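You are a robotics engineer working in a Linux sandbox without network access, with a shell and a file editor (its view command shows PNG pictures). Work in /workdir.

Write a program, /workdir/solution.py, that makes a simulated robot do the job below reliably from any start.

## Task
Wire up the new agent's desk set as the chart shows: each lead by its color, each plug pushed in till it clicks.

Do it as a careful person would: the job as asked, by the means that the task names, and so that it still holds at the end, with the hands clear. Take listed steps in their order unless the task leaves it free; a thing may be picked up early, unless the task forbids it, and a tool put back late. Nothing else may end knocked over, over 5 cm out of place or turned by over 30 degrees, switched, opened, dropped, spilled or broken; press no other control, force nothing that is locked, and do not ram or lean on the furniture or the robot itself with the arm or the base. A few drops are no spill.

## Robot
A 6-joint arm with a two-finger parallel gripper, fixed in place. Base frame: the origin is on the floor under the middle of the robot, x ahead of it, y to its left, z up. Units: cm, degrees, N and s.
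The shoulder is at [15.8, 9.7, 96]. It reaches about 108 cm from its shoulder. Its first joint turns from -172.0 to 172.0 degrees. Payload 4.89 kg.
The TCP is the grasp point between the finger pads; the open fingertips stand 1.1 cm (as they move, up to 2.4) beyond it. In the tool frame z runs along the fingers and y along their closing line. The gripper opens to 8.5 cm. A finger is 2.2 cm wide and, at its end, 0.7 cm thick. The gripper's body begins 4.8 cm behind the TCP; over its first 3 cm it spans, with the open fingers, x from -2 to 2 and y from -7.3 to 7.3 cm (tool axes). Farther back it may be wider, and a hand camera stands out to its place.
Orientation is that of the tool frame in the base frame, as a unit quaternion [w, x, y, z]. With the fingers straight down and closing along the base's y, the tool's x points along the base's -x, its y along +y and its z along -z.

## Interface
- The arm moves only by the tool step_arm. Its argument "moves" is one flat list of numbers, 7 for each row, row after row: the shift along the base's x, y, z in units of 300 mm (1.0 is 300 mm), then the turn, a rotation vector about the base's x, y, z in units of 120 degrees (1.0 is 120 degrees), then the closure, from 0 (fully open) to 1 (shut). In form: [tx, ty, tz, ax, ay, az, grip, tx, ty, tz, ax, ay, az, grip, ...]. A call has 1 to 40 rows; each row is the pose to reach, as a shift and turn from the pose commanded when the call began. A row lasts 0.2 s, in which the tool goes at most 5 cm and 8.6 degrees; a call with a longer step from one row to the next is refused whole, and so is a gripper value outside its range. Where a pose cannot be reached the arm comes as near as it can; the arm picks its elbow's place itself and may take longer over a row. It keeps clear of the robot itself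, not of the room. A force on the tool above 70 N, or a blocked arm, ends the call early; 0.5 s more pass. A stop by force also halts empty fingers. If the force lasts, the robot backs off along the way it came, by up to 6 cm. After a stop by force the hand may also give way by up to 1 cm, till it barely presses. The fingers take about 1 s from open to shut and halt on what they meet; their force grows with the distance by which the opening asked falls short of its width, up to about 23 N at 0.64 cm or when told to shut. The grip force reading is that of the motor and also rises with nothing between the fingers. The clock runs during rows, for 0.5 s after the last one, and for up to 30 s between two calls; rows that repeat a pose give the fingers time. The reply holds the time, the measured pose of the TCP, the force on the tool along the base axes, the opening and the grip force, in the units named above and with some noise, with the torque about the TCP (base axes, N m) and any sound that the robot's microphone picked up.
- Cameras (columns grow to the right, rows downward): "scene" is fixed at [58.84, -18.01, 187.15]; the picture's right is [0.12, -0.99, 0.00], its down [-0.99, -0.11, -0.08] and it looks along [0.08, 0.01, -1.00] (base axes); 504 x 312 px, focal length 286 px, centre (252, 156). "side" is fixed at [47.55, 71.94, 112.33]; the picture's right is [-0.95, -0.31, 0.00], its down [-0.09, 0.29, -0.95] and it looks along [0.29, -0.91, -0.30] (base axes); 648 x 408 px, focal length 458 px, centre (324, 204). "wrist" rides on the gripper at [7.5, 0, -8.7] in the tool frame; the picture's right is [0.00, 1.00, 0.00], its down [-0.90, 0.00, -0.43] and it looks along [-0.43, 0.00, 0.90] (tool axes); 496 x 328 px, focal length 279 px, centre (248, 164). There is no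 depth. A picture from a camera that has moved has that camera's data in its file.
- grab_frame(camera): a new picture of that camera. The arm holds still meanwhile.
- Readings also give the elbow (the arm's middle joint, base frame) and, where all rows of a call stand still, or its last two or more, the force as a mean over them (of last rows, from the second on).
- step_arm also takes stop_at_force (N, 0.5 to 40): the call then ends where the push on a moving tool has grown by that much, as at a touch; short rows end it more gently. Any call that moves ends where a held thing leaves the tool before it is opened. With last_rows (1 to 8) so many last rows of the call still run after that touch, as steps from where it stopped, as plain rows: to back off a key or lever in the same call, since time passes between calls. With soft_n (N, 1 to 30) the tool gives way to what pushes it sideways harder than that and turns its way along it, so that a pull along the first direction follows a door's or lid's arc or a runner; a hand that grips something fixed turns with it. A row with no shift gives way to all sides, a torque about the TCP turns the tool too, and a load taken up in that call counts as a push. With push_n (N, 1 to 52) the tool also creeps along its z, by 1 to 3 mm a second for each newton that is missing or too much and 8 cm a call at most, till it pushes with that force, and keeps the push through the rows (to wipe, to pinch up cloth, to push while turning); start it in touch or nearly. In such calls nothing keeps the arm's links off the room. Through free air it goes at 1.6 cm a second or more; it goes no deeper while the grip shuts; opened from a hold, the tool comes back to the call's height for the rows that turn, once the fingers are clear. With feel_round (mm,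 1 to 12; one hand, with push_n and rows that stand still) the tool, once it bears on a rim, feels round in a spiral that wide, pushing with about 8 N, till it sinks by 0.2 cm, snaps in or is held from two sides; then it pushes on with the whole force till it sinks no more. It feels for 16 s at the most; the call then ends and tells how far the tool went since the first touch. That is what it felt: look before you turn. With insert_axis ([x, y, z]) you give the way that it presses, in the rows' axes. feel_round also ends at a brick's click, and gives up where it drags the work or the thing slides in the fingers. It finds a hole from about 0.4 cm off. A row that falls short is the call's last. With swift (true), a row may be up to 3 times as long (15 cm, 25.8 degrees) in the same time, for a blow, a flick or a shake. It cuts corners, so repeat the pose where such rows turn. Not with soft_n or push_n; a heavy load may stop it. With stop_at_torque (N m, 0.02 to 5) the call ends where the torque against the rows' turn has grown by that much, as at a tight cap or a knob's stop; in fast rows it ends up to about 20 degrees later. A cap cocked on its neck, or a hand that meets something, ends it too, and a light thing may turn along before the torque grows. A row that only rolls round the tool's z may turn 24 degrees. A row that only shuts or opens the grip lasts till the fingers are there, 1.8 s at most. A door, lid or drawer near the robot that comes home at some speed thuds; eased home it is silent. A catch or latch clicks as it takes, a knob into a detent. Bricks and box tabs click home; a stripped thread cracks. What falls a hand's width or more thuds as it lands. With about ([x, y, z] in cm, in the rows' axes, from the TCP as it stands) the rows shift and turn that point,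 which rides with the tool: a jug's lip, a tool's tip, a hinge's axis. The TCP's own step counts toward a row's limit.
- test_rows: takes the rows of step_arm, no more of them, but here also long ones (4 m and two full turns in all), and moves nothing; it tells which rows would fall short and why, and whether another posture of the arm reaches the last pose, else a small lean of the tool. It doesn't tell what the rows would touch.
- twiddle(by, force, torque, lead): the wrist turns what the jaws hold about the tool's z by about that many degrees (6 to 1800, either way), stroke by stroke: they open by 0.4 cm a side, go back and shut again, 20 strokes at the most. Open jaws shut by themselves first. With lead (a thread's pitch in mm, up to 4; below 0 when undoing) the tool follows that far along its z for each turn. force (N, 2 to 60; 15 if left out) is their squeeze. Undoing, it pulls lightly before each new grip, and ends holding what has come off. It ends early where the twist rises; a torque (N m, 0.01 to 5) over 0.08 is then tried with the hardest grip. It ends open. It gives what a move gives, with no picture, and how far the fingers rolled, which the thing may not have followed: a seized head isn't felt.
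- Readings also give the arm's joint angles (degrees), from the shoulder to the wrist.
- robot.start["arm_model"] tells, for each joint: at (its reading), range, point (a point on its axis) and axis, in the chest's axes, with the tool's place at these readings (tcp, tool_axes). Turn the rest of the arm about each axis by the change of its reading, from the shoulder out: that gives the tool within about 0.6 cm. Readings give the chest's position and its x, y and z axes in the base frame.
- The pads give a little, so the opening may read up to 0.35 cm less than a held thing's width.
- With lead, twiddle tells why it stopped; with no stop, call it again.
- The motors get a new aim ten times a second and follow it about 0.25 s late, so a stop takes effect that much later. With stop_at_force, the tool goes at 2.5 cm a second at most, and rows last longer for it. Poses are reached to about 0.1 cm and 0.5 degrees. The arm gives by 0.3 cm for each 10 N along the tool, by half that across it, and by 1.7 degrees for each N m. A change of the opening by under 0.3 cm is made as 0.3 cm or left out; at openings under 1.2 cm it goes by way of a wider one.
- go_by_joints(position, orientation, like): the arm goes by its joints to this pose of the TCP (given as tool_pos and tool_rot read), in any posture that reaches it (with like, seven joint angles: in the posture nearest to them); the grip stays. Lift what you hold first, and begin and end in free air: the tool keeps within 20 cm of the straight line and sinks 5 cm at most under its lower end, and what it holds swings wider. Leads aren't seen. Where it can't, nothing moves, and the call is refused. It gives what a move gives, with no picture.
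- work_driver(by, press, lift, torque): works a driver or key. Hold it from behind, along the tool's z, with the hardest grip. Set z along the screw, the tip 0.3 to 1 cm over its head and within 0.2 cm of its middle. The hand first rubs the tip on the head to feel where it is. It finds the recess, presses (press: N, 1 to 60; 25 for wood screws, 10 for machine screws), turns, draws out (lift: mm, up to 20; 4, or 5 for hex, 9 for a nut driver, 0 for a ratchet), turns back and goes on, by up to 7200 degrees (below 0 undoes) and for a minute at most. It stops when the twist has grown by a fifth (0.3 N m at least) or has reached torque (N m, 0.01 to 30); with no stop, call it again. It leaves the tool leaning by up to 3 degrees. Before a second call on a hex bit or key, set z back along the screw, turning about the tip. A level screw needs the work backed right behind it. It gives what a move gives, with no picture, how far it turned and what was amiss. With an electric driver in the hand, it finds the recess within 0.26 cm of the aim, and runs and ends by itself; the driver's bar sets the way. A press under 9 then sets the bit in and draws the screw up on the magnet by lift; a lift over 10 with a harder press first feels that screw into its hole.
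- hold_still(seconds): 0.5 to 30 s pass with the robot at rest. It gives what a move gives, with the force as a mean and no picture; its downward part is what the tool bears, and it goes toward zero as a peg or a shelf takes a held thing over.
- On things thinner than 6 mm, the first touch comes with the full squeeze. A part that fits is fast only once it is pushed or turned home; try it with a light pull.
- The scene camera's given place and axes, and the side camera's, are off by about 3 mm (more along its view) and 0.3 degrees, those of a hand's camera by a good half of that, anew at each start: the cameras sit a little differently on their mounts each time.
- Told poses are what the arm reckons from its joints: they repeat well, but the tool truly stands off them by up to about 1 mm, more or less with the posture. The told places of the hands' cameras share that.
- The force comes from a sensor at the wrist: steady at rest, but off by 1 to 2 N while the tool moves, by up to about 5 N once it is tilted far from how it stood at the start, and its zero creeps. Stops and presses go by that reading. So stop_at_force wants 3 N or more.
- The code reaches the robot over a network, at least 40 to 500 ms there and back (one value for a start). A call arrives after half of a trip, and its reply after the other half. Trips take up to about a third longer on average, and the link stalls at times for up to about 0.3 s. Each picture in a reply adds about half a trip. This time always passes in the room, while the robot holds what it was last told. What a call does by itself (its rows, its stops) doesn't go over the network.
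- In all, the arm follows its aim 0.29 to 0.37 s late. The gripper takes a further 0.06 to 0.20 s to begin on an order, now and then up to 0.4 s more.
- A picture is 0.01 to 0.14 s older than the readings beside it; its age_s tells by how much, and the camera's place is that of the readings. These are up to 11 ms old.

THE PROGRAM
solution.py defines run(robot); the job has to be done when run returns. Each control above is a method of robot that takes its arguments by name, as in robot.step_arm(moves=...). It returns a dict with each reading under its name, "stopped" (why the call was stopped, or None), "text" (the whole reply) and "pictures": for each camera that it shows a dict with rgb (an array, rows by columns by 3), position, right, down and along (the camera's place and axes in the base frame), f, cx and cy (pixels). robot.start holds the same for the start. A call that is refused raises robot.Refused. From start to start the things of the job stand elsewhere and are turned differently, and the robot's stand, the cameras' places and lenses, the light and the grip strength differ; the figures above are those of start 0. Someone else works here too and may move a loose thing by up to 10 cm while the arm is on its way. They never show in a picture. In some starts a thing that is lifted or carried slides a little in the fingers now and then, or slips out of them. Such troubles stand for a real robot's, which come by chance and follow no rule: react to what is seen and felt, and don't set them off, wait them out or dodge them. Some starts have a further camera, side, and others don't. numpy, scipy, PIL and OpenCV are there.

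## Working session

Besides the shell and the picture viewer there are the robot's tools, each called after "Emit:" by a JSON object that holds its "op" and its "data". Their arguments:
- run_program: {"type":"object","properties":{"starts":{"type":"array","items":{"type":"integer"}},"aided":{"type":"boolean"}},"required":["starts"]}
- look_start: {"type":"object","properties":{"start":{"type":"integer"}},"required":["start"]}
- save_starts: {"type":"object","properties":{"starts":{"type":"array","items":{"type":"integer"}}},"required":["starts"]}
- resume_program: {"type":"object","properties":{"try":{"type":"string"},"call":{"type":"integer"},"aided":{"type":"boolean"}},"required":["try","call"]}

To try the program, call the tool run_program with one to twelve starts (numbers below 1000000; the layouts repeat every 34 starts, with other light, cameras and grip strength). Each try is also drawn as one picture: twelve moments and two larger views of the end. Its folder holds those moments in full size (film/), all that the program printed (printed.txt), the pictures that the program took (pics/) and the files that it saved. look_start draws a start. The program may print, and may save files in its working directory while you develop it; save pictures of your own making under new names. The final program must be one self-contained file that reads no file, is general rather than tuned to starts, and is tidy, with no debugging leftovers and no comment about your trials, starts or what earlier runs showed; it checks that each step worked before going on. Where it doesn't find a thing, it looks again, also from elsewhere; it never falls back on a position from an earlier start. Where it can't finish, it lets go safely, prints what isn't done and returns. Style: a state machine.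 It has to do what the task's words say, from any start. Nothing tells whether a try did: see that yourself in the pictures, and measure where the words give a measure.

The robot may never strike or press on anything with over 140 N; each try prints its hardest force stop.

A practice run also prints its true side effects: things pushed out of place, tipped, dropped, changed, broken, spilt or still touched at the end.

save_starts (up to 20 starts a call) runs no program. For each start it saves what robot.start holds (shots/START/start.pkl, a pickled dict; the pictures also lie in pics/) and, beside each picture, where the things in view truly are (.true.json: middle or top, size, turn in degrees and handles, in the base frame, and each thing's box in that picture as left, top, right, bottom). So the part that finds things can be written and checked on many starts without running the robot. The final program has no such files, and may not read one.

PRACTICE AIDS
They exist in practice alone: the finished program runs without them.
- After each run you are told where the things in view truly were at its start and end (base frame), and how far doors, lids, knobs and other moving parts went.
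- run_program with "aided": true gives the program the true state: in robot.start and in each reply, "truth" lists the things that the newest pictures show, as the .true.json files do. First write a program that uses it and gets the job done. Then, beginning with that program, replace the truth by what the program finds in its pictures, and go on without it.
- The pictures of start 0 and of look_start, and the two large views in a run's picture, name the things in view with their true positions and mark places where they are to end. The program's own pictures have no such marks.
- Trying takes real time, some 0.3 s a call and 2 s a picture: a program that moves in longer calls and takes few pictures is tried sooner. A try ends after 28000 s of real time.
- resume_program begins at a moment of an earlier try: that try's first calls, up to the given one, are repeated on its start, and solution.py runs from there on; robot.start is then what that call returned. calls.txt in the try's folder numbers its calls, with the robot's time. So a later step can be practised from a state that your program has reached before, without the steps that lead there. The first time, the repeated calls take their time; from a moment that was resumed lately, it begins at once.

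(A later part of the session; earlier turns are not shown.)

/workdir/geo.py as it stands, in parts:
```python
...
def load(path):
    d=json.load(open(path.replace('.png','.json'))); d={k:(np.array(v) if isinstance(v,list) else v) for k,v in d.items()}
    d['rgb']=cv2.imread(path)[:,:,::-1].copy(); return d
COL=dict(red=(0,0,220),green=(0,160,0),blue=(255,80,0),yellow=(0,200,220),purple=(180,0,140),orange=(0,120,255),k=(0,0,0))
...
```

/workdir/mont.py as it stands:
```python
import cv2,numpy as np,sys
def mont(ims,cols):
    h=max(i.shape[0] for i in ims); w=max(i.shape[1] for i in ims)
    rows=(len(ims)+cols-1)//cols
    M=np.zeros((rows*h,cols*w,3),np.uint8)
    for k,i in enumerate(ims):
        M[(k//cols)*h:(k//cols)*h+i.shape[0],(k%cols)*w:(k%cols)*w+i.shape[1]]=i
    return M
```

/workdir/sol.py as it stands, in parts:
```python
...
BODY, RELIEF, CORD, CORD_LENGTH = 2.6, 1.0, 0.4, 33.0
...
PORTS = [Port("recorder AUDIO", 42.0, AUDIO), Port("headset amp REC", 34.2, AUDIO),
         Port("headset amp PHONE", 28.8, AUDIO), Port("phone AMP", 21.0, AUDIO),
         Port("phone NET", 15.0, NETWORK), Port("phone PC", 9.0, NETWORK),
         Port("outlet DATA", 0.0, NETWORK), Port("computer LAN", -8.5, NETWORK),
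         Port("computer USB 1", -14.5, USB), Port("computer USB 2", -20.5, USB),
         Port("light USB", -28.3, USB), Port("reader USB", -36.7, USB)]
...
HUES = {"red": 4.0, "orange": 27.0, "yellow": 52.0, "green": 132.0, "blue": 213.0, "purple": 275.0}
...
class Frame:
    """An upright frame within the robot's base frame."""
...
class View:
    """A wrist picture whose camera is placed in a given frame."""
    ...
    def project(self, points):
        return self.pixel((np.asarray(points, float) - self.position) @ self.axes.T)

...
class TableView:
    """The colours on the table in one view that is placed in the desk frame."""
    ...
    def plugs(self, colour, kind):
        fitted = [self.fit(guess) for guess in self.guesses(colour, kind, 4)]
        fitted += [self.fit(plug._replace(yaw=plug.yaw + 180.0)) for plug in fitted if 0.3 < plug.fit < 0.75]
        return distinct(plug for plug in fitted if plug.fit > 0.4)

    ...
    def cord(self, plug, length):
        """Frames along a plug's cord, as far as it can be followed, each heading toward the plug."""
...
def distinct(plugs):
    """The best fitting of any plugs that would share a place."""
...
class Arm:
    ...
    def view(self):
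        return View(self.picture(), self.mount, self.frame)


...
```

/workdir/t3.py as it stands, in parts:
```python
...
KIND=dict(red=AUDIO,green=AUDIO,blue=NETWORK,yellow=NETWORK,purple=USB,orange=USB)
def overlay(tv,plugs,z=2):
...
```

```bash
cd /workdir && grep -v '^$' runs/007_start0/printed.txt | grep -v ' choose ' | sed 's/\[[0-9.]*s\] //' | cut -c1-170 | head -150
```

```text
2 #1 locate_set 
8 #2 read_chart 
24 #7 sight_ports (86.60 -15.51 74.06) -0.03 mount (0.07 0.04 -0.07)
34 #10 survey red(-9.6 26.2 0 f0.86) red(-9.6 20.2 -0 f0.81) ora(-14.8 -20.7 29 f0.87) ora(-17.8 -15.4 29 f0.84) yel(-3.5 9.0 8 f0.84) yel(-4.3 15.0 10 f0.68) gre(-14.5 3
39 #11 inspect yel(-3.6 9.0 8 f0.93) -> phone PC grip (-5.10 8.73 2.76 8.17 18.00) cord=False open 2.7 cost 0.4
48 #11 grasp tipz 0.03 w 1.52
      axial y=9.1 1.20 fit 0.71
54 #12 carry seat (-3.04 9.00 5.38 0.00 18.01) w 1.47
66 #12 lay_down 
68 #13 inspect yel(-7.0 9.1 1 f0.91) -> phone PC grip (-7.83 9.10 2.76 1.05 18.00) cord=False open 2.7 cost 0.0
78 #13 grasp tipz 0.08 w 1.47
      axial y=9.1 0.05 fit 0.87
82 #14 carry seat (-2.35 9.00 5.43 0.00 18.07) w 1.47
      call (-4.05 8.98 5.48) F (-0.30 0.60 -0.50) w 1.47 8.0  
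      call (-2.94 8.98 5.39) F (-4.13 0.49 -2.39) w 1.47 11.0  
88 #14 find_hole 
      call (-2.29 8.97 5.42) F (-11.00 -0.30 -1.17) w 1.47 15.170049469654753  snap
      call (-2.30 8.97 5.41) F (-5.20 -0.20 -2.60) w 1.47 None  
92 #14 press_home 
96 #14 release 
108 #17 survey red(-9.7 26.2 0 f0.86) red(-9.6 20.2 -0 f0.81) ora(-14.8 -20.7 29 f0.87) ora(-17.8 -15.5 29 f0.83) yel(-4.3 15.0 4 f0.68) gre(-14.5 34.0 -9 f0.84) gre(-13.
112 #18 inspect pur(-6.8 -41.0 5 f0.92) -> light USB grip (-7.69 -41.10 2.76 5.06 18.00) cord=False open 2.9 cost 0.0
121 #18 grasp tipz 0.15 w 1.67
      axial y=-28.2 0.10 fit 0.95
131 #19 carry seat (-2.33 -28.30 5.65 0.00 18.54) w 1.67
      call (-3.69 -28.29 5.61) F (-1.10 0.70 -0.70) w 1.67 8.0  
      call (-2.80 -28.34 5.62) F (-9.68 1.20 -0.03) w 1.67 11.0  
      call (-3.29 -28.28 5.63) F (-0.70 0.50 -1.60) w 1.67 None  
      call (-3.66 -28.35 5.32) F (-0.50 0.40 -0.70) w 1.67 8.0  
      call (-3.21 -28.42 5.31) F (-1.80 0.90 -1.80) w 1.67 11.0 stopped in row 9: the force on the tool changed by as much as was aske 
      call (-3.58 -28.32 5.34) F (-0.10 0.60 -0.70) w 1.67 None  
      call (-3.69 -28.35 5.98) F (-1.10 0.70 -0.70) w 1.67 8.0  
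      call (-3.24 -28.32 5.93) F (-2.00 1.40 -1.90) w 1.67 11.0 stopped in row 9: the force on the tool changed by as much as was aske 
      call (-3.62 -28.36 6.00) F (-0.80 1.00 -0.60) w 1.67 None  
      call (-3.54 -27.96 5.64) F (-0.30 1.30 -1.00) w 1.67 8.0  
      call (-3.23 -27.97 5.62) F (-2.00 0.10 -1.10) w 1.67 11.0 stopped in row 8: the force on the tool changed by as much as was aske 
      call (-3.60 -27.98 5.64) F (-0.20 0.30 -0.50) w 1.67 None  
      call (-3.62 -28.59 5.63) F (-0.40 0.70 -1.40) w 1.67 8.0  
      call (-3.23 -28.60 5.57) F (-2.30 0.90 -0.90) w 1.67 11.0 stopped in row 8: the force on the tool changed by as much as was aske 
      call (-3.61 -28.66 5.63) F (-1.10 0.70 -0.60) w 1.67 None  
      call (-3.65 -28.25 4.96) F (-0.80 0.60 -1.10) w 1.67 8.0  
      call (-3.22 -28.24 4.94) F (-1.40 0.50 -1.50) w 1.67 11.0 stopped in row 9: the force on the tool changed by as much as was aske 
      call (-3.59 -28.24 4.97) F (-0.10 0.60 -0.90) w 1.67 None  
164 #19 find_hole 
176 #19 lay_down 
178 #20 inspect pur(-5.5 -28.2 6 f0.92) -> light USB grip (-6.35 -28.33 2.76 6.42 18.00) cord=False open 2.9 cost 0.0
188 #20 grasp tipz 0.11 w 1.67
      axial y=-28.2 0.05 fit 0.95
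193 #21 carry seat (-2.32 -28.30 5.60 0.00 17.63) w 1.67
      call (-3.61 -28.31 5.61) F (-1.00 0.90 -1.60) w 1.67 8.0  
      call (-2.69 -28.34 5.60) F (-9.01 1.22 -0.87) w 1.67 11.0  
198 #21 find_hole 
      call (-2.17 -28.35 5.59) F (-12.55 3.33 -0.21) w 1.67 10.989857995276202  snap
      call (-2.18 -28.34 5.58) F (-4.70 0.50 -1.20) w 1.67 None  
202 #21 press_home 
205 #21 release 
216 #24 survey red(-9.6 26.3 1 f0.86) red(-9.6 20.3 -0 f0.82) ora(-15.0 -20.6 22 f0.86) ora(-17.8 -15.5 29 f0.84) yel(-4.4 15.0 4 f0.60) gre(-14.5 34.0 -10 f0.84) gre(-13
220 #25 inspect yel(-4.5 14.9 2 f0.93) -> computer LAN grip (-5.34 14.85 2.76 1.54 18.00) cord=False open 2.7 cost 0.0
230 #25 grasp tipz 0.14 w 1.47
      axial y=-8.5 -0.05 fit 0.85
244 #26 carry seat (-2.29 -8.50 5.49 0.00 17.94) w 1.47
      call (-3.93 -8.46 5.44) F (-1.50 1.00 -0.60) w 1.47 8.0  
      call (-2.88 -8.50 5.41) F (-3.81 0.04 -1.63) w 1.47 11.0  
249 #26 find_hole 
      call (-2.15 -8.50 5.43) F (-13.28 -0.37 0.49) w 1.47 16.69042863691752  snap
      call (-2.17 -8.50 5.41) F (-5.30 -0.10 -0.90) w 1.47 None  
254 #26 press_home 
257 #26 release 
269 #29 survey red(-9.6 26.2 1 f0.85) red(-9.6 20.2 -0 f0.81) ora(-15.0 -20.6 22 f0.86) ora(-17.8 -15.5 29 f0.84) gre(-14.5 34.0 -9 f0.84) gre(-13.4 39.9 -9 f0.80) blu(-1
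275 #30 inspect blu(-14.0 -9.9 -0 f0.93) -> outlet DATA grip (-14.86 -9.92 2.76 -0.26 18.00) cord=False open 2.7 cost 0.0
284 #30 grasp tipz 0.08 w 1.47
      axial y=-0.0 0.05 fit 0.95
294 #31 carry seat (-2.33 0.00 5.43 0.00 18.06) w 1.47
      call (-4.01 0.02 5.44) F (-1.00 0.70 -1.30) w 1.47 8.0  
      call (-2.98 -0.01 5.39) F (-3.84 -0.32 -2.77) w 1.47 11.0  
299 #31 find_hole 
      call (-2.26 0.00 5.41) F (-13.40 -0.18 -1.51) w 1.47 16.160455465122606  snap
      call (-2.27 -0.01 5.39) F (-4.50 -0.10 -1.50) w 1.47 None  
304 #31 press_home 
308 #31 release 
320 #34 survey red(-9.6 26.3 0 f0.86) red(-9.6 20.2 0 f0.81) ora(-15.0 -20.6 22 f0.86) ora(-17.7 -15.5 29 f0.84) gre(-14.5 34.0 -10 f0.84) gre(-13.4 39.9 -9 f0.81) blu(-7
325 #35 inspect blu(-7.6 -4.0 -51 f0.88) -> phone NET grip (-8.13 -3.34 3.14 -51.01 18.00) cord=False open 2.7 cost 2.3
335 #35 grasp tipz 0.94 w 1.47
      call (-8.22 -3.33 3.77) F (-0.60 0.60 0.20) w 0.33 7.0 stopped in row 1: the force on the tool changed by as much as was aske 
336 #35 carry seat (-2.29 15.00 6.29 0.00 18.08) w 0.33
340 #35 recover 
352 #38 survey red(-9.6 26.2 1 f0.85) red(-9.6 20.2 -1 f0.81) ora(-15.0 -20.6 21 f0.86) ora(-17.8 -15.5 29 f0.84) gre(-14.4 34.0 -9 f0.83) gre(-13.4 39.9 -9 f0.81) blu(-6
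356 #39 inspect gre(-13.5 39.9 -9 f0.92) -> headset amp PHONE grip (-14.32 40.01 2.76 -9.43 18.00) cord=False open 2.3 cost 0.0
365 #39 grasp tipz 0.13 w 1.12
      axial y=28.8 0.05 fit 0.94
375 #40 carry seat (-2.34 28.80 5.58 0.00 18.21) w 1.12
      call (-4.14 28.76 5.61) F (-0.90 1.50 -1.20) w 1.12 8.0  
      call (-3.04 28.77 5.54) F (-3.27 0.12 -0.79) w 1.12 11.0  
380 #40 find_hole 
      call (-2.29 28.79 5.54) F (-14.18 -1.17 0.32) w 1.12 16.630616070912595  snap
      call (-2.30 28.78 5.52) F (-5.20 -0.10 -1.50) w 1.12 None  
385 #40 press_home 
389 #40 release 
399 #43 survey red(-9.6 26.2 0 f0.86) red(-9.6 20.2 -1 f0.81) ora(-15.0 -20.6 21 f0.86) ora(-17.8 -15.5 29 f0.83) gre(-5.1 32.7 37 f0.85) blu(-6.6 -4.4 -54 f0.77) pur(-6.
404 #44 inspect blu(-6.7 -4.4 -49 f0.94) -> phone NET grip (-7.29 -3.77 3.14 -48.74 18.00) cord=False open 2.7 cost 2.5
413 #44 grasp tipz 0.53 w 1.47
      axial y=15.0 0.05 fit 0.96
426 #45 carry seat (-2.33 15.00 5.88 0.00 17.95) w 1.47
      call (-4.03 15.02 5.95) F (-1.10 1.20 -0.90) w 1.47 8.0  
      call (-2.94 15.01 5.86) F (-4.23 0.07 -2.11) w 1.47 11.0  
431 #45 find_hole 
      call (-2.21 15.01 5.86) F (-11.71 -0.94 -1.22) w 1.47 15.87050458228984  snap
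      call (-2.22 15.00 5.84) F (-4.90 -0.00 -2.90) w 1.47 None  
435 #45 press_home 
439 #45 release 
447 #47 survey red(-9.6 26.2 0 f0.85) red(-9.6 20.2 -1 f0.81) ora(-15.0 -20.6 22 f0.87) ora(-17.8 -15.5 29 f0.84) gre(-5.1 32.7 37 f0.84) pur(-6.0 -34.5 -58 f0.83)
451 #48 inspect pur(-6.1 -34.6 -60 f0.94) -> computer USB 1 grip (-6.41 -34.03 2.76 -60.29 18.00) cord=False open 2.9 cost 0.1
460 #48 grasp tipz 0.18 w 1.67
      axial y=-14.5 0.10 fit 0.97
474 #49 carry seat (-2.13 -14.50 5.68 0.00 18.00) w 1.67
      call (-3.44 -14.57 5.69) F (-1.40 0.70 -1.00) w 1.67 8.0  
      call (-2.61 -14.52 5.66) F (-10.11 0.51 -1.18) w 1.67 11.0  
      call (-3.11 -14.49 5.80) F (-1.50 1.10 -0.90) w 1.67 None  
      call (-3.43 -14.53 5.25) F (-0.30 1.10 -1.20) w 1.67 8.0  
      call (-3.00 -14.56 5.20) F (-2.00 0.90 -1.50) w 1.67 11.0 stopped in row 9: the force on the tool changed by as much as was aske 
      call (-3.40 -14.53 5.24) F (-0.70 1.10 -1.20) w 1.67 None  
      call (-3.40 -14.52 6.00) F (-1.20 1.20 -0.80) w 1.67 8.0  
      call (-3.00 -14.52 6.00) F (-1.80 0.90 -1.00) w 1.67 11.0 stopped in row 9: the force on the tool changed by as much as was aske 
      call (-3.40 -14.55 6.03) F (-1.00 1.50 -0.70) w 1.67 None  
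      call (-3.46 -14.18 5.65) F (-0.60 0.80 -0.50) w 1.67 8.0  
      call (-3.02 -14.14 5.69) F (-2.30 0.80 -0.90) w 1.67 11.0 stopped in row 9: the force on the tool changed by as much as was aske 
      call (-3.35 -14.10 5.71) F (-0.70 0.40 -1.10) w 1.67 None  
      call (-3.48 -14.84 5.63) F (-1.30 1.10 -1.10) w 1.67 8.0  
      call (-3.00 -14.88 5.62) F (-2.40 1.40 -1.60) w 1.67 11.0 stopped in row 9: the force on the tool changed by as much as was aske 
      call (-3.37 -14.87 5.66) F (-1.00 0.80 -1.00) w 1.67 None  
      call (-3.49 -14.50 4.99) F (-1.10 0.80 -1.00) w 1.67 8.0  
      call (-3.03 -14.50 4.93) F (-2.60 0.90 -1.50) w 1.67 11.0 stopped in row 9: the force on the tool changed by as much as was aske 
      call (-3.37 -14.52 4.96) F (-1.50 1.40 -0.80) w 1.67 None  
507 #49 find_hole 
519 #49 lay_down 
524 #51 inspect pur(-5.7 -16.2 -14 f0.70) -> computer USB 1 grip (-6.50 -15.99 2.76 -13.95 18.00) cord=False open 2.9 cost 0.0
538 #51 grasp tipz 0.12 w 2.93
545 #53 survey red(-9.6 26.2 0 f0.85) red(-9.6 20.2 0 f0.80) ora(-17.9 -15.4 29 f0.76) ora(-17.2 -17.6 43 f0.72) gre(-5.1 32.7 38 f0.84) pur(-5.5 -15.8 -13 f0.59)
549 #54 inspect red(-9.5 20.2 1 f0.91) -> recorder AUDIO grip (-10.40 20.22 2.76 0.84 18.00) cord=False open 2.3 cost 0.0
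558 #54 grasp tipz 0.13 w 1.12
      axial y=42.0 0.00 fit 0.95
572 #55 carry seat (-2.37 42.00 5.58 0.00 17.95) w 1.08
      call (-4.13 42.01 5.57) F (-0.90 1.40 -0.80) w 1.08 8.0  
      call (-3.06 41.97 5.52) F (-4.54 0.28 -0.29) w 1.08 11.0  
577 #55 find_hole 
      call (-2.28 41.98 5.53) F (-12.05 -1.29 -0.21) w 1.08 15.360500170500021  snap
      call (-2.29 41.98 5.51) F (-2.20 -1.00 -1.80) w 1.08 None  
581 #55 press_home 
585 #55 release 
593 #57 survey red(-9.0 27.5 -49 f0.83) ora(-17.3 -17.6 44 f0.74) ora(-17.9 -15.4 30 f0.73) gre(-2.7 32.7 20 f0.85) pur(-5.5 -15.8 -14 f0.60)
```

```bash
cd /workdir && cat > lg.sh <<'E'
#!/bin/bash
# compact log: lg.sh RUN [from] [to]
grep -v '^$' runs/$1/printed.txt | grep -v ' choose \|  call \| release \| press_home \| find_hole ' | sed 's/\[[0-9.]*s\] //; s/grip (/(/; s/cord=False//; s/headset amp //; s/computer //' | awk -v a=${2:-0} -v b=${3:-99999} '{ if ($1 ~ /^[0-9]+$/) t=$1; if (t>=a && t<=b) print }' | cut -c1-${W:-150}
E
chmod +x lg.sh; ./lg.sh 007_start0 590 1160
cat > pv.py <<'E'
import sys,pickle,cv2,numpy as np
from mont import mont
L=pickle.load(open(f'runs/{sys.argv[1]}/log.pkl','rb')); ims=[]
for k in map(int,sys.argv[2:]):
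    l=L[k-1]; im=l['pic']['rgb'][::-1,::-1,::-1].copy(); im=(255*(im/255)**.8).astype(np.uint8)
    cv2.putText(im,'#%d %s t%.0f'%(k,l['tag'],l['t']),(3,320),0,.5,(255,255,255),1); ims.append(im)
cv2.imwrite('v/a.png',mont(ims,3 if len(ims)>4 else 2))
E
python pv.py 007_start0 11 12 20 35 44 48 49 51 53
```

```text
593 #57 survey red(-9.0 27.5 -49 f0.83) ora(-17.3 -17.6 44 f0.74) ora(-17.9 -15.4 30 f0.73) gre(-2.7 32.7 20 f0.85) pur(-5.5 -15.8 -14 f0.60)
599 #58 inspect gre(-2.9 32.7 21 f0.92) -> phone AMP (-4.00 32.31 2.76 21.08 18.00)  open 1.8 cost 0.5
609 #58 grasp tipz 0.09 w 1.12
      axial y=21.1 0.10 fit 0.93
618 #59 carry seat (-2.71 21.00 5.54 0.00 18.33) w 1.08
639 #61 survey red(-12.1 20.8 -81 f0.81) ora(-17.9 -15.4 30 f0.75) ora(-17.3 -17.6 43 f0.74) pur(-5.6 -15.8 -13 f0.60)
644 #62 inspect red(-12.3 20.6 -79 f0.89) -> REC (-12.46 21.21 3.14 -78.85 18.00)  open 2.3 cost 2.6
654 #62 grasp tipz 0.54 w 1.08
      axial y=34.2 0.20 fit 0.93
664 #63 carry seat (-2.18 34.20 5.99 0.00 17.92) w 1.12
689 #64 survey ora(-17.9 -15.4 30 f0.76) ora(-17.3 -17.6 44 f0.71) pur(-5.5 -15.9 -17 f0.60)
692 #65 inspect ora(-17.9 -15.4 30 f0.84) -> USB 2 (-21.54 -17.45 2.60 30.10 6.00) cord=True open 1.6 cost 4.5
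702 #65 grasp tipz 0.13 w 0.35
705 #65 draw_out 
719 #65 lay_down 
722 #66 inspect ora(-15.9 -22.9 -3 f0.91) -> USB 2 (-16.77 -22.83 3.14 -3.04 18.00)  open 2.9 cost 1.8
731 #66 grasp tipz 0.53 w 1.67
      axial y=-20.5 0.00 fit 0.92
740 #67 carry seat (-2.36 -20.50 6.03 0.00 18.08) w 1.67
755 #68 survey ora(-12.9 -16.1 115 f0.83) pur(-5.6 -16.0 -17 f0.63)
761 #69 inspect ora(-13.1 -16.0 117 f0.89) -> reader USB (-12.76 -16.73 3.14 117.01 18.00)  open 2.9 cost 1.7
770 #69 grasp tipz 0.55 w 1.76
      axial y=-36.6 -0.10 fit 0.85
783 #70 carry seat (-2.36 -36.70 6.04 0.00 17.59) w 1.76
829 #70 lay_down 
835 #72 inspect ora(-8.2 -34.3 -11 f0.68) -> reader USB (-12.75 -33.83 2.60 9.35 6.00) cord=True open 1.6 cost 8.5
845 #72 grasp tipz 0.19 w 0.33
848 #72 draw_out 
860 #72 lay_down 
866 #74 inspect ora(-12.2 -33.4 -29 f0.71) -> reader USB (-15.90 -31.62 2.60 -13.99 6.00) cord=True open 1.6 cost 8.6
876 #74 grasp tipz 0.31 w 0.33
879 #74 draw_out 
893 #74 lay_down 
900 #76 inspect ora(-15.4 -33.1 -40 f0.83) -> reader USB (-19.64 -30.31 2.60 -24.89 6.00) cord=True open 1.6 cost 7.0
909 #76 grasp tipz 0.21 w 0.33
912 #76 draw_out 
926 #76 lay_down 
932 #78 inspect ora(-18.8 -33.1 -19 f0.77) -> reader USB (-19.95 -32.76 3.14 -18.61 18.00)  open 2.9 cost 2.4
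941 #78 grasp tipz 0.50 w 1.67
      axial y=-36.6 0.15 fit 0.87
951 #79 carry seat (-2.65 -36.70 6.00 0.00 18.46) w 1.67
998 #79 lay_down 
1003 #81 inspect ora(-6.3 -39.4 15 f0.90) -> reader USB (-10.71 -40.89 2.60 29.85 6.00) cord=True open 1.6 cost 7.0
1012 #81 grasp tipz 0.21 w 0.33
1016 #81 draw_out 
1028 #81 lay_down 
1031 #82 inspect ora(-8.0 -44.3 0 f0.90) -> reader USB (-10.69 -40.85 2.73 29.95 5.86) cord=True open 1.6 cost 7.0
1035 #83 survey ora(-10.3 -40.3 9 f0.74) pur(-10.3 -20.2 -17 f0.70)
1038 #84 inspect pur(-10.1 -20.4 -24 f0.72) -> USB 1 (-10.91 -20.04 3.14 -24.38 18.00)  open 2.9 cost 2.4
1048 #84 grasp tipz 0.49 w 1.76
1050 #84 carry seat (-2.38 -14.50 5.99 0.00 18.08) w 0.00
1054 #84 recover 
1056 #85 survey ora(-10.3 -40.3 8 f0.72) pur(-10.5 -21.5 -32 f0.75)
1060 #86 inspect pur(-10.4 -21.6 -25 f0.81) -> USB 1 (-11.16 -21.28 3.14 -25.14 18.00)  open 2.9 cost 2.0
1069 #86 grasp tipz 0.55 w 1.67
      axial y=-14.5 0.25 fit 0.96
1077 #87 carry seat (-2.31 -14.50 6.05 0.00 17.92) w 1.67
1125 #87 lay_down 
1127 #88 inspect pur(-6.0 -15.4 0 f0.81) -> USB 1 (-11.12 -21.27 3.20 -24.77 17.92)  open 2.9 cost 2.0
1130 #89 survey ora(-10.3 -40.1 9 f0.76) pur(-10.0 -20.0 -23 f0.67)
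1134 #90 inspect pur(-9.8 -20.2 -30 f0.73) -> USB 1 (-10.54 -19.74 3.14 -30.08 18.00)  open 2.9 cost 2.4
1147 #90 grasp tipz 0.50 w 2.97
1149 #91 survey ora(-10.3 -40.1 8 f0.74) pur(-10.1 -20.2 -23 f0.68)
1153 #92 inspect ora(-10.4 -40.1 10 f0.90) -> reader USB (-11.24 -40.24 2.76 10.15 18.00)  open 2.9 cost 0.0
```

View /workdir/v/a.png

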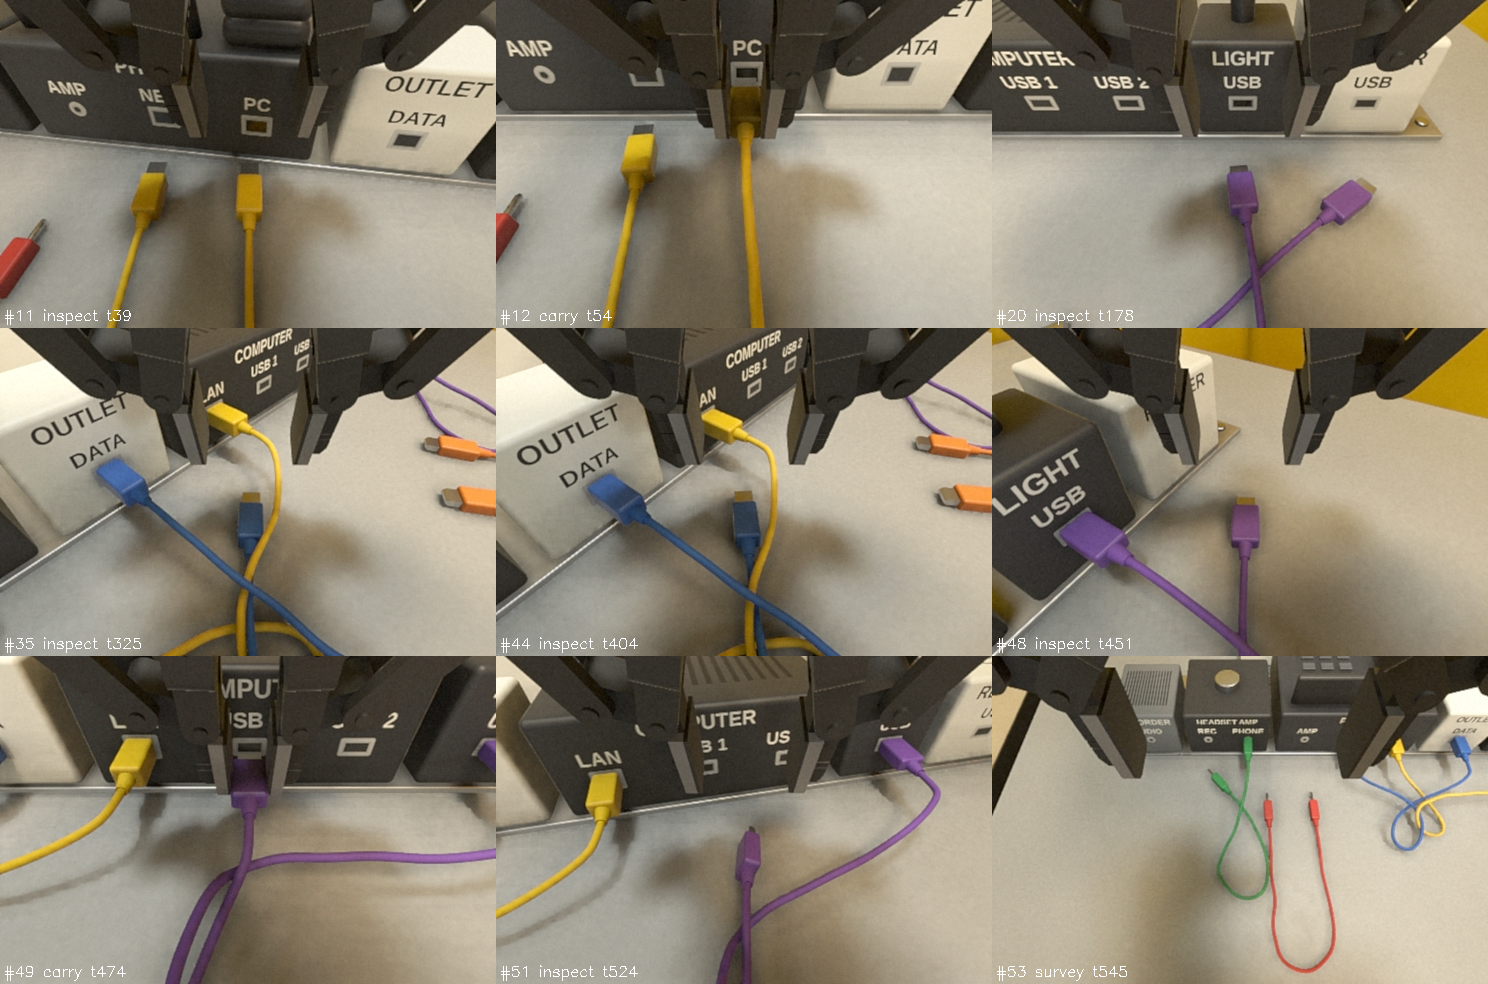

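```bash
cd /workdir && grep -n '' runs/007_start0/calls.txt | awk -F'[ \t:]+' '1' | sed -n '1,3p' | cut -c1-200; grep -E ' (52[4-9]|53[0-9]|33[0-6])\.[0-9]' runs/007_start0/calls.txt | cut -c1-220; grep -A12 '^1077' runs/007_start0/printed.txt | cut -c1-110 | head -5;  grep -A4 '^783' runs/007_start0/printed.txt | cut -c1-110; grep -A4 '^951' runs/007_start0/printed.txt | cut -c1-110; python pv.py 007_start0 58 65 69 70 72 74 84 90 96
```

```text
1:1 2.0 s step_arm
2:2 2.3 s grab_frame
3:3 8.0 s step_arm
190 332.0 s step_arm
191 334.6 s step_arm
192 336.0 s step_arm
291 524.2 s step_arm
292 524.5 s grab_frame
293 525.3 s test_rows
294 525.6 s test_rows
295 527.0 s step_arm
296 529.0 s step_arm
297 531.6 s step_arm
298 534.0 s step_arm
299 536.1 s step_arm
300 537.5 s step_arm
301 537.8 s test_rows
1077 #87 carry [0.2s] seat (-2.31 -14.50 6.05 0.00 17.92) w 1.67
      call (-3.65 -14.55 6.07) F (-1.40 1.00 -0.90) w 1.67 8.0  
      call (-2.76 -14.56 6.14) F (-9.67 1.51 0.05) w 1.67 11.0  
      call (-3.30 -14.48 6.12) F (-0.90 1.30 -1.00) w 1.67 None  
      call (-3.64 -14.55 5.65) F (-0.50 1.10 -0.90) w 1.67 8.0  
783 #70 carry [0.1s] seat (-2.36 -36.70 6.04 0.00 17.59) w 1.76
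      call (-3.68 -36.74 6.02) F (-1.50 1.10 -0.80) w 1.76 8.0  
      call (-3.00 -36.77 6.03) F (-13.79 2.56 1.34) w 1.76 11.0 stopped in row 12: the force on the tool chang
      call (-3.61 -36.74 6.02) F (-0.80 0.90 -0.70) w 1.76 None  
      call (-3.63 -36.73 5.73) F (-1.10 1.10 -0.40) w 1.76 8.0  
951 #79 carry [0.2s] seat (-2.65 -36.70 6.00 0.00 18.46) w 1.67
      call (-3.95 -36.76 5.97) F (-1.60 1.20 -0.70) w 1.67 8.0  
      call (-3.15 -36.75 5.99) F (-11.13 3.37 -0.17) w 1.67 11.0 stopped in row 12: the force on the tool chan
      call (-3.96 -36.77 6.01) F (-1.00 1.10 -0.90) w 1.67 None  
      call (-4.00 -36.77 5.58) F (-0.90 1.20 -0.80) w 1.67 8.0  
```

View /workdir/v/a.png

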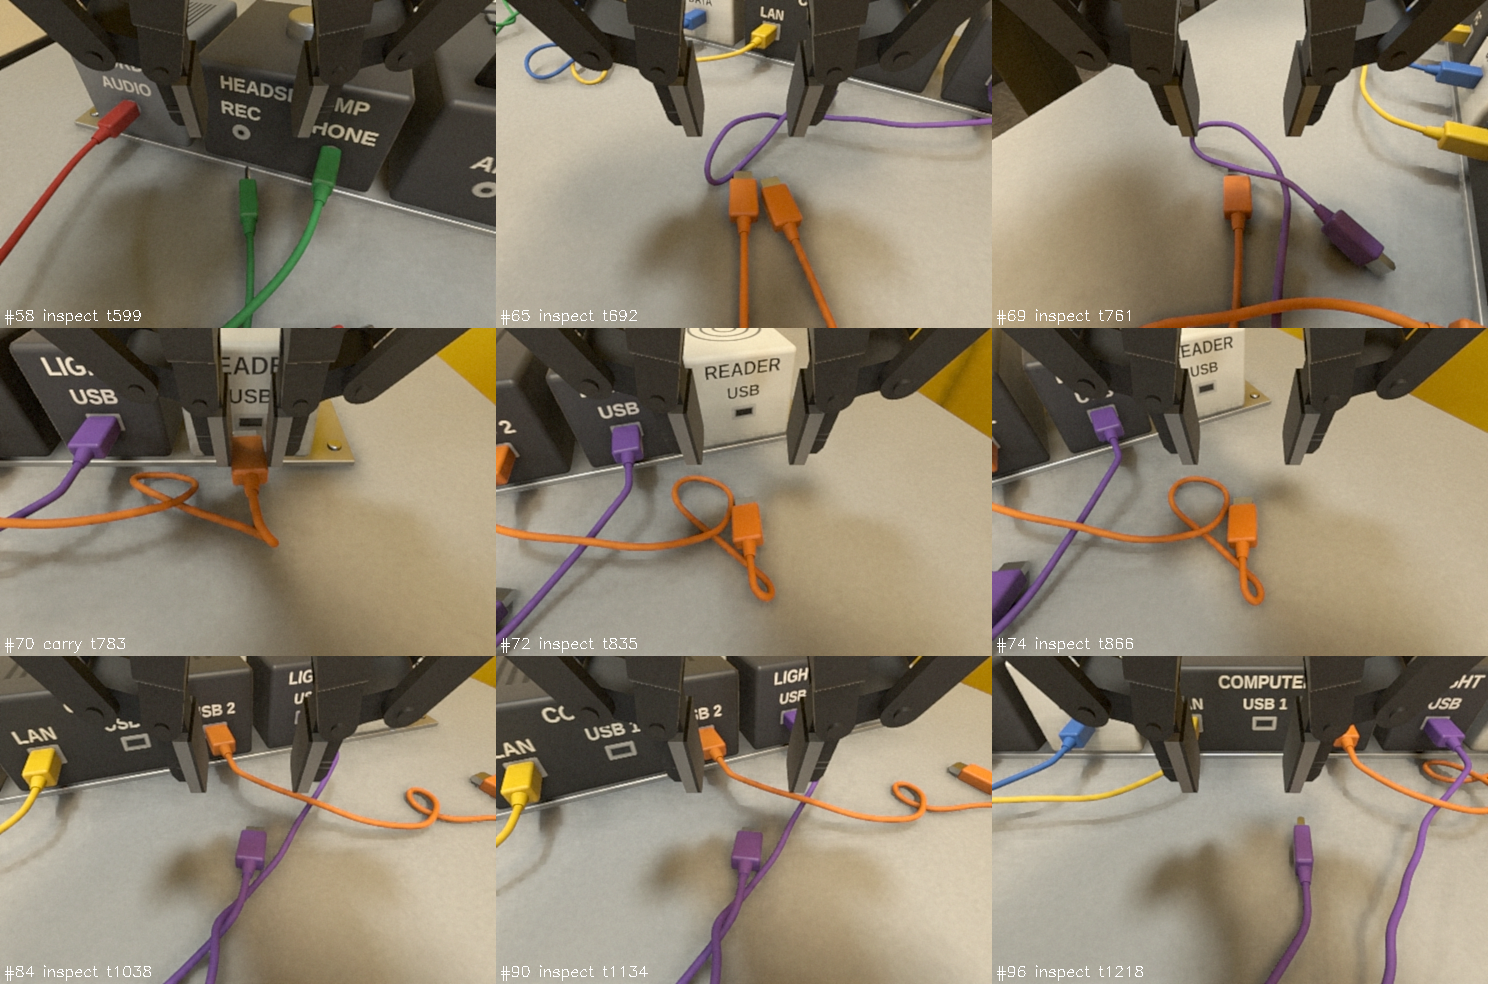

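```bash
cd /workdir && cat > ov.py <<'E'
import sys,pickle
from sol import *
from geo import mont,COL
from t3 import overlay,KIND
def getview(l): return View(l['pic'],l['mount'],Frame(*l['frame']))
def table(l): return TableView(getview(l),l['width'],[p for p in PORTS if p.name in l['plugged']])
if __name__=='__main__':
  L=pickle.load(open(f'runs/{sys.argv[1]}/log.pkl','rb')); ims=[]
  for k in map(int,sys.argv[2:]):
    l=L[k-1]; t=table(l); P=distinct(sum([t.plugs(c,KIND[c]) for c in HUES],[]))
    print(k,' '.join('%s(%.1f %.1f %.0f f%.2f)'%(p.colour[:3],p.x,p.y,p.yaw,p.fit) for p in P))
    o=overlay(t,P,1.3)
    for p in P:
        for f in t.cord(p,12):
            u=(t.view.project(f.origin+(0,0,CORD))+.5)*1.3; cv2.circle(o[1],(int(o[1].shape[1]-u[0]),int(o[1].shape[0]-u[1])),1,(0,0,0),-1)
    ims+=o
  cv2.imwrite('v/a.png',mont(ims,2))
E
python ov.py 007_start0 11 58 35
```

```text
11 yel(-3.6 9.0 8 f0.93) yel(-4.3 14.9 9 f0.85) red(-10.1 20.4 178 f0.49)
58 gre(-2.9 32.7 21 f0.92)
35 blu(-7.6 -4.0 -51 f0.88) ora(-15.1 -20.8 18 f0.85) ora(-17.6 -15.8 108 f0.50) blu(-10.6 -0.4 -47 f0.44)
```

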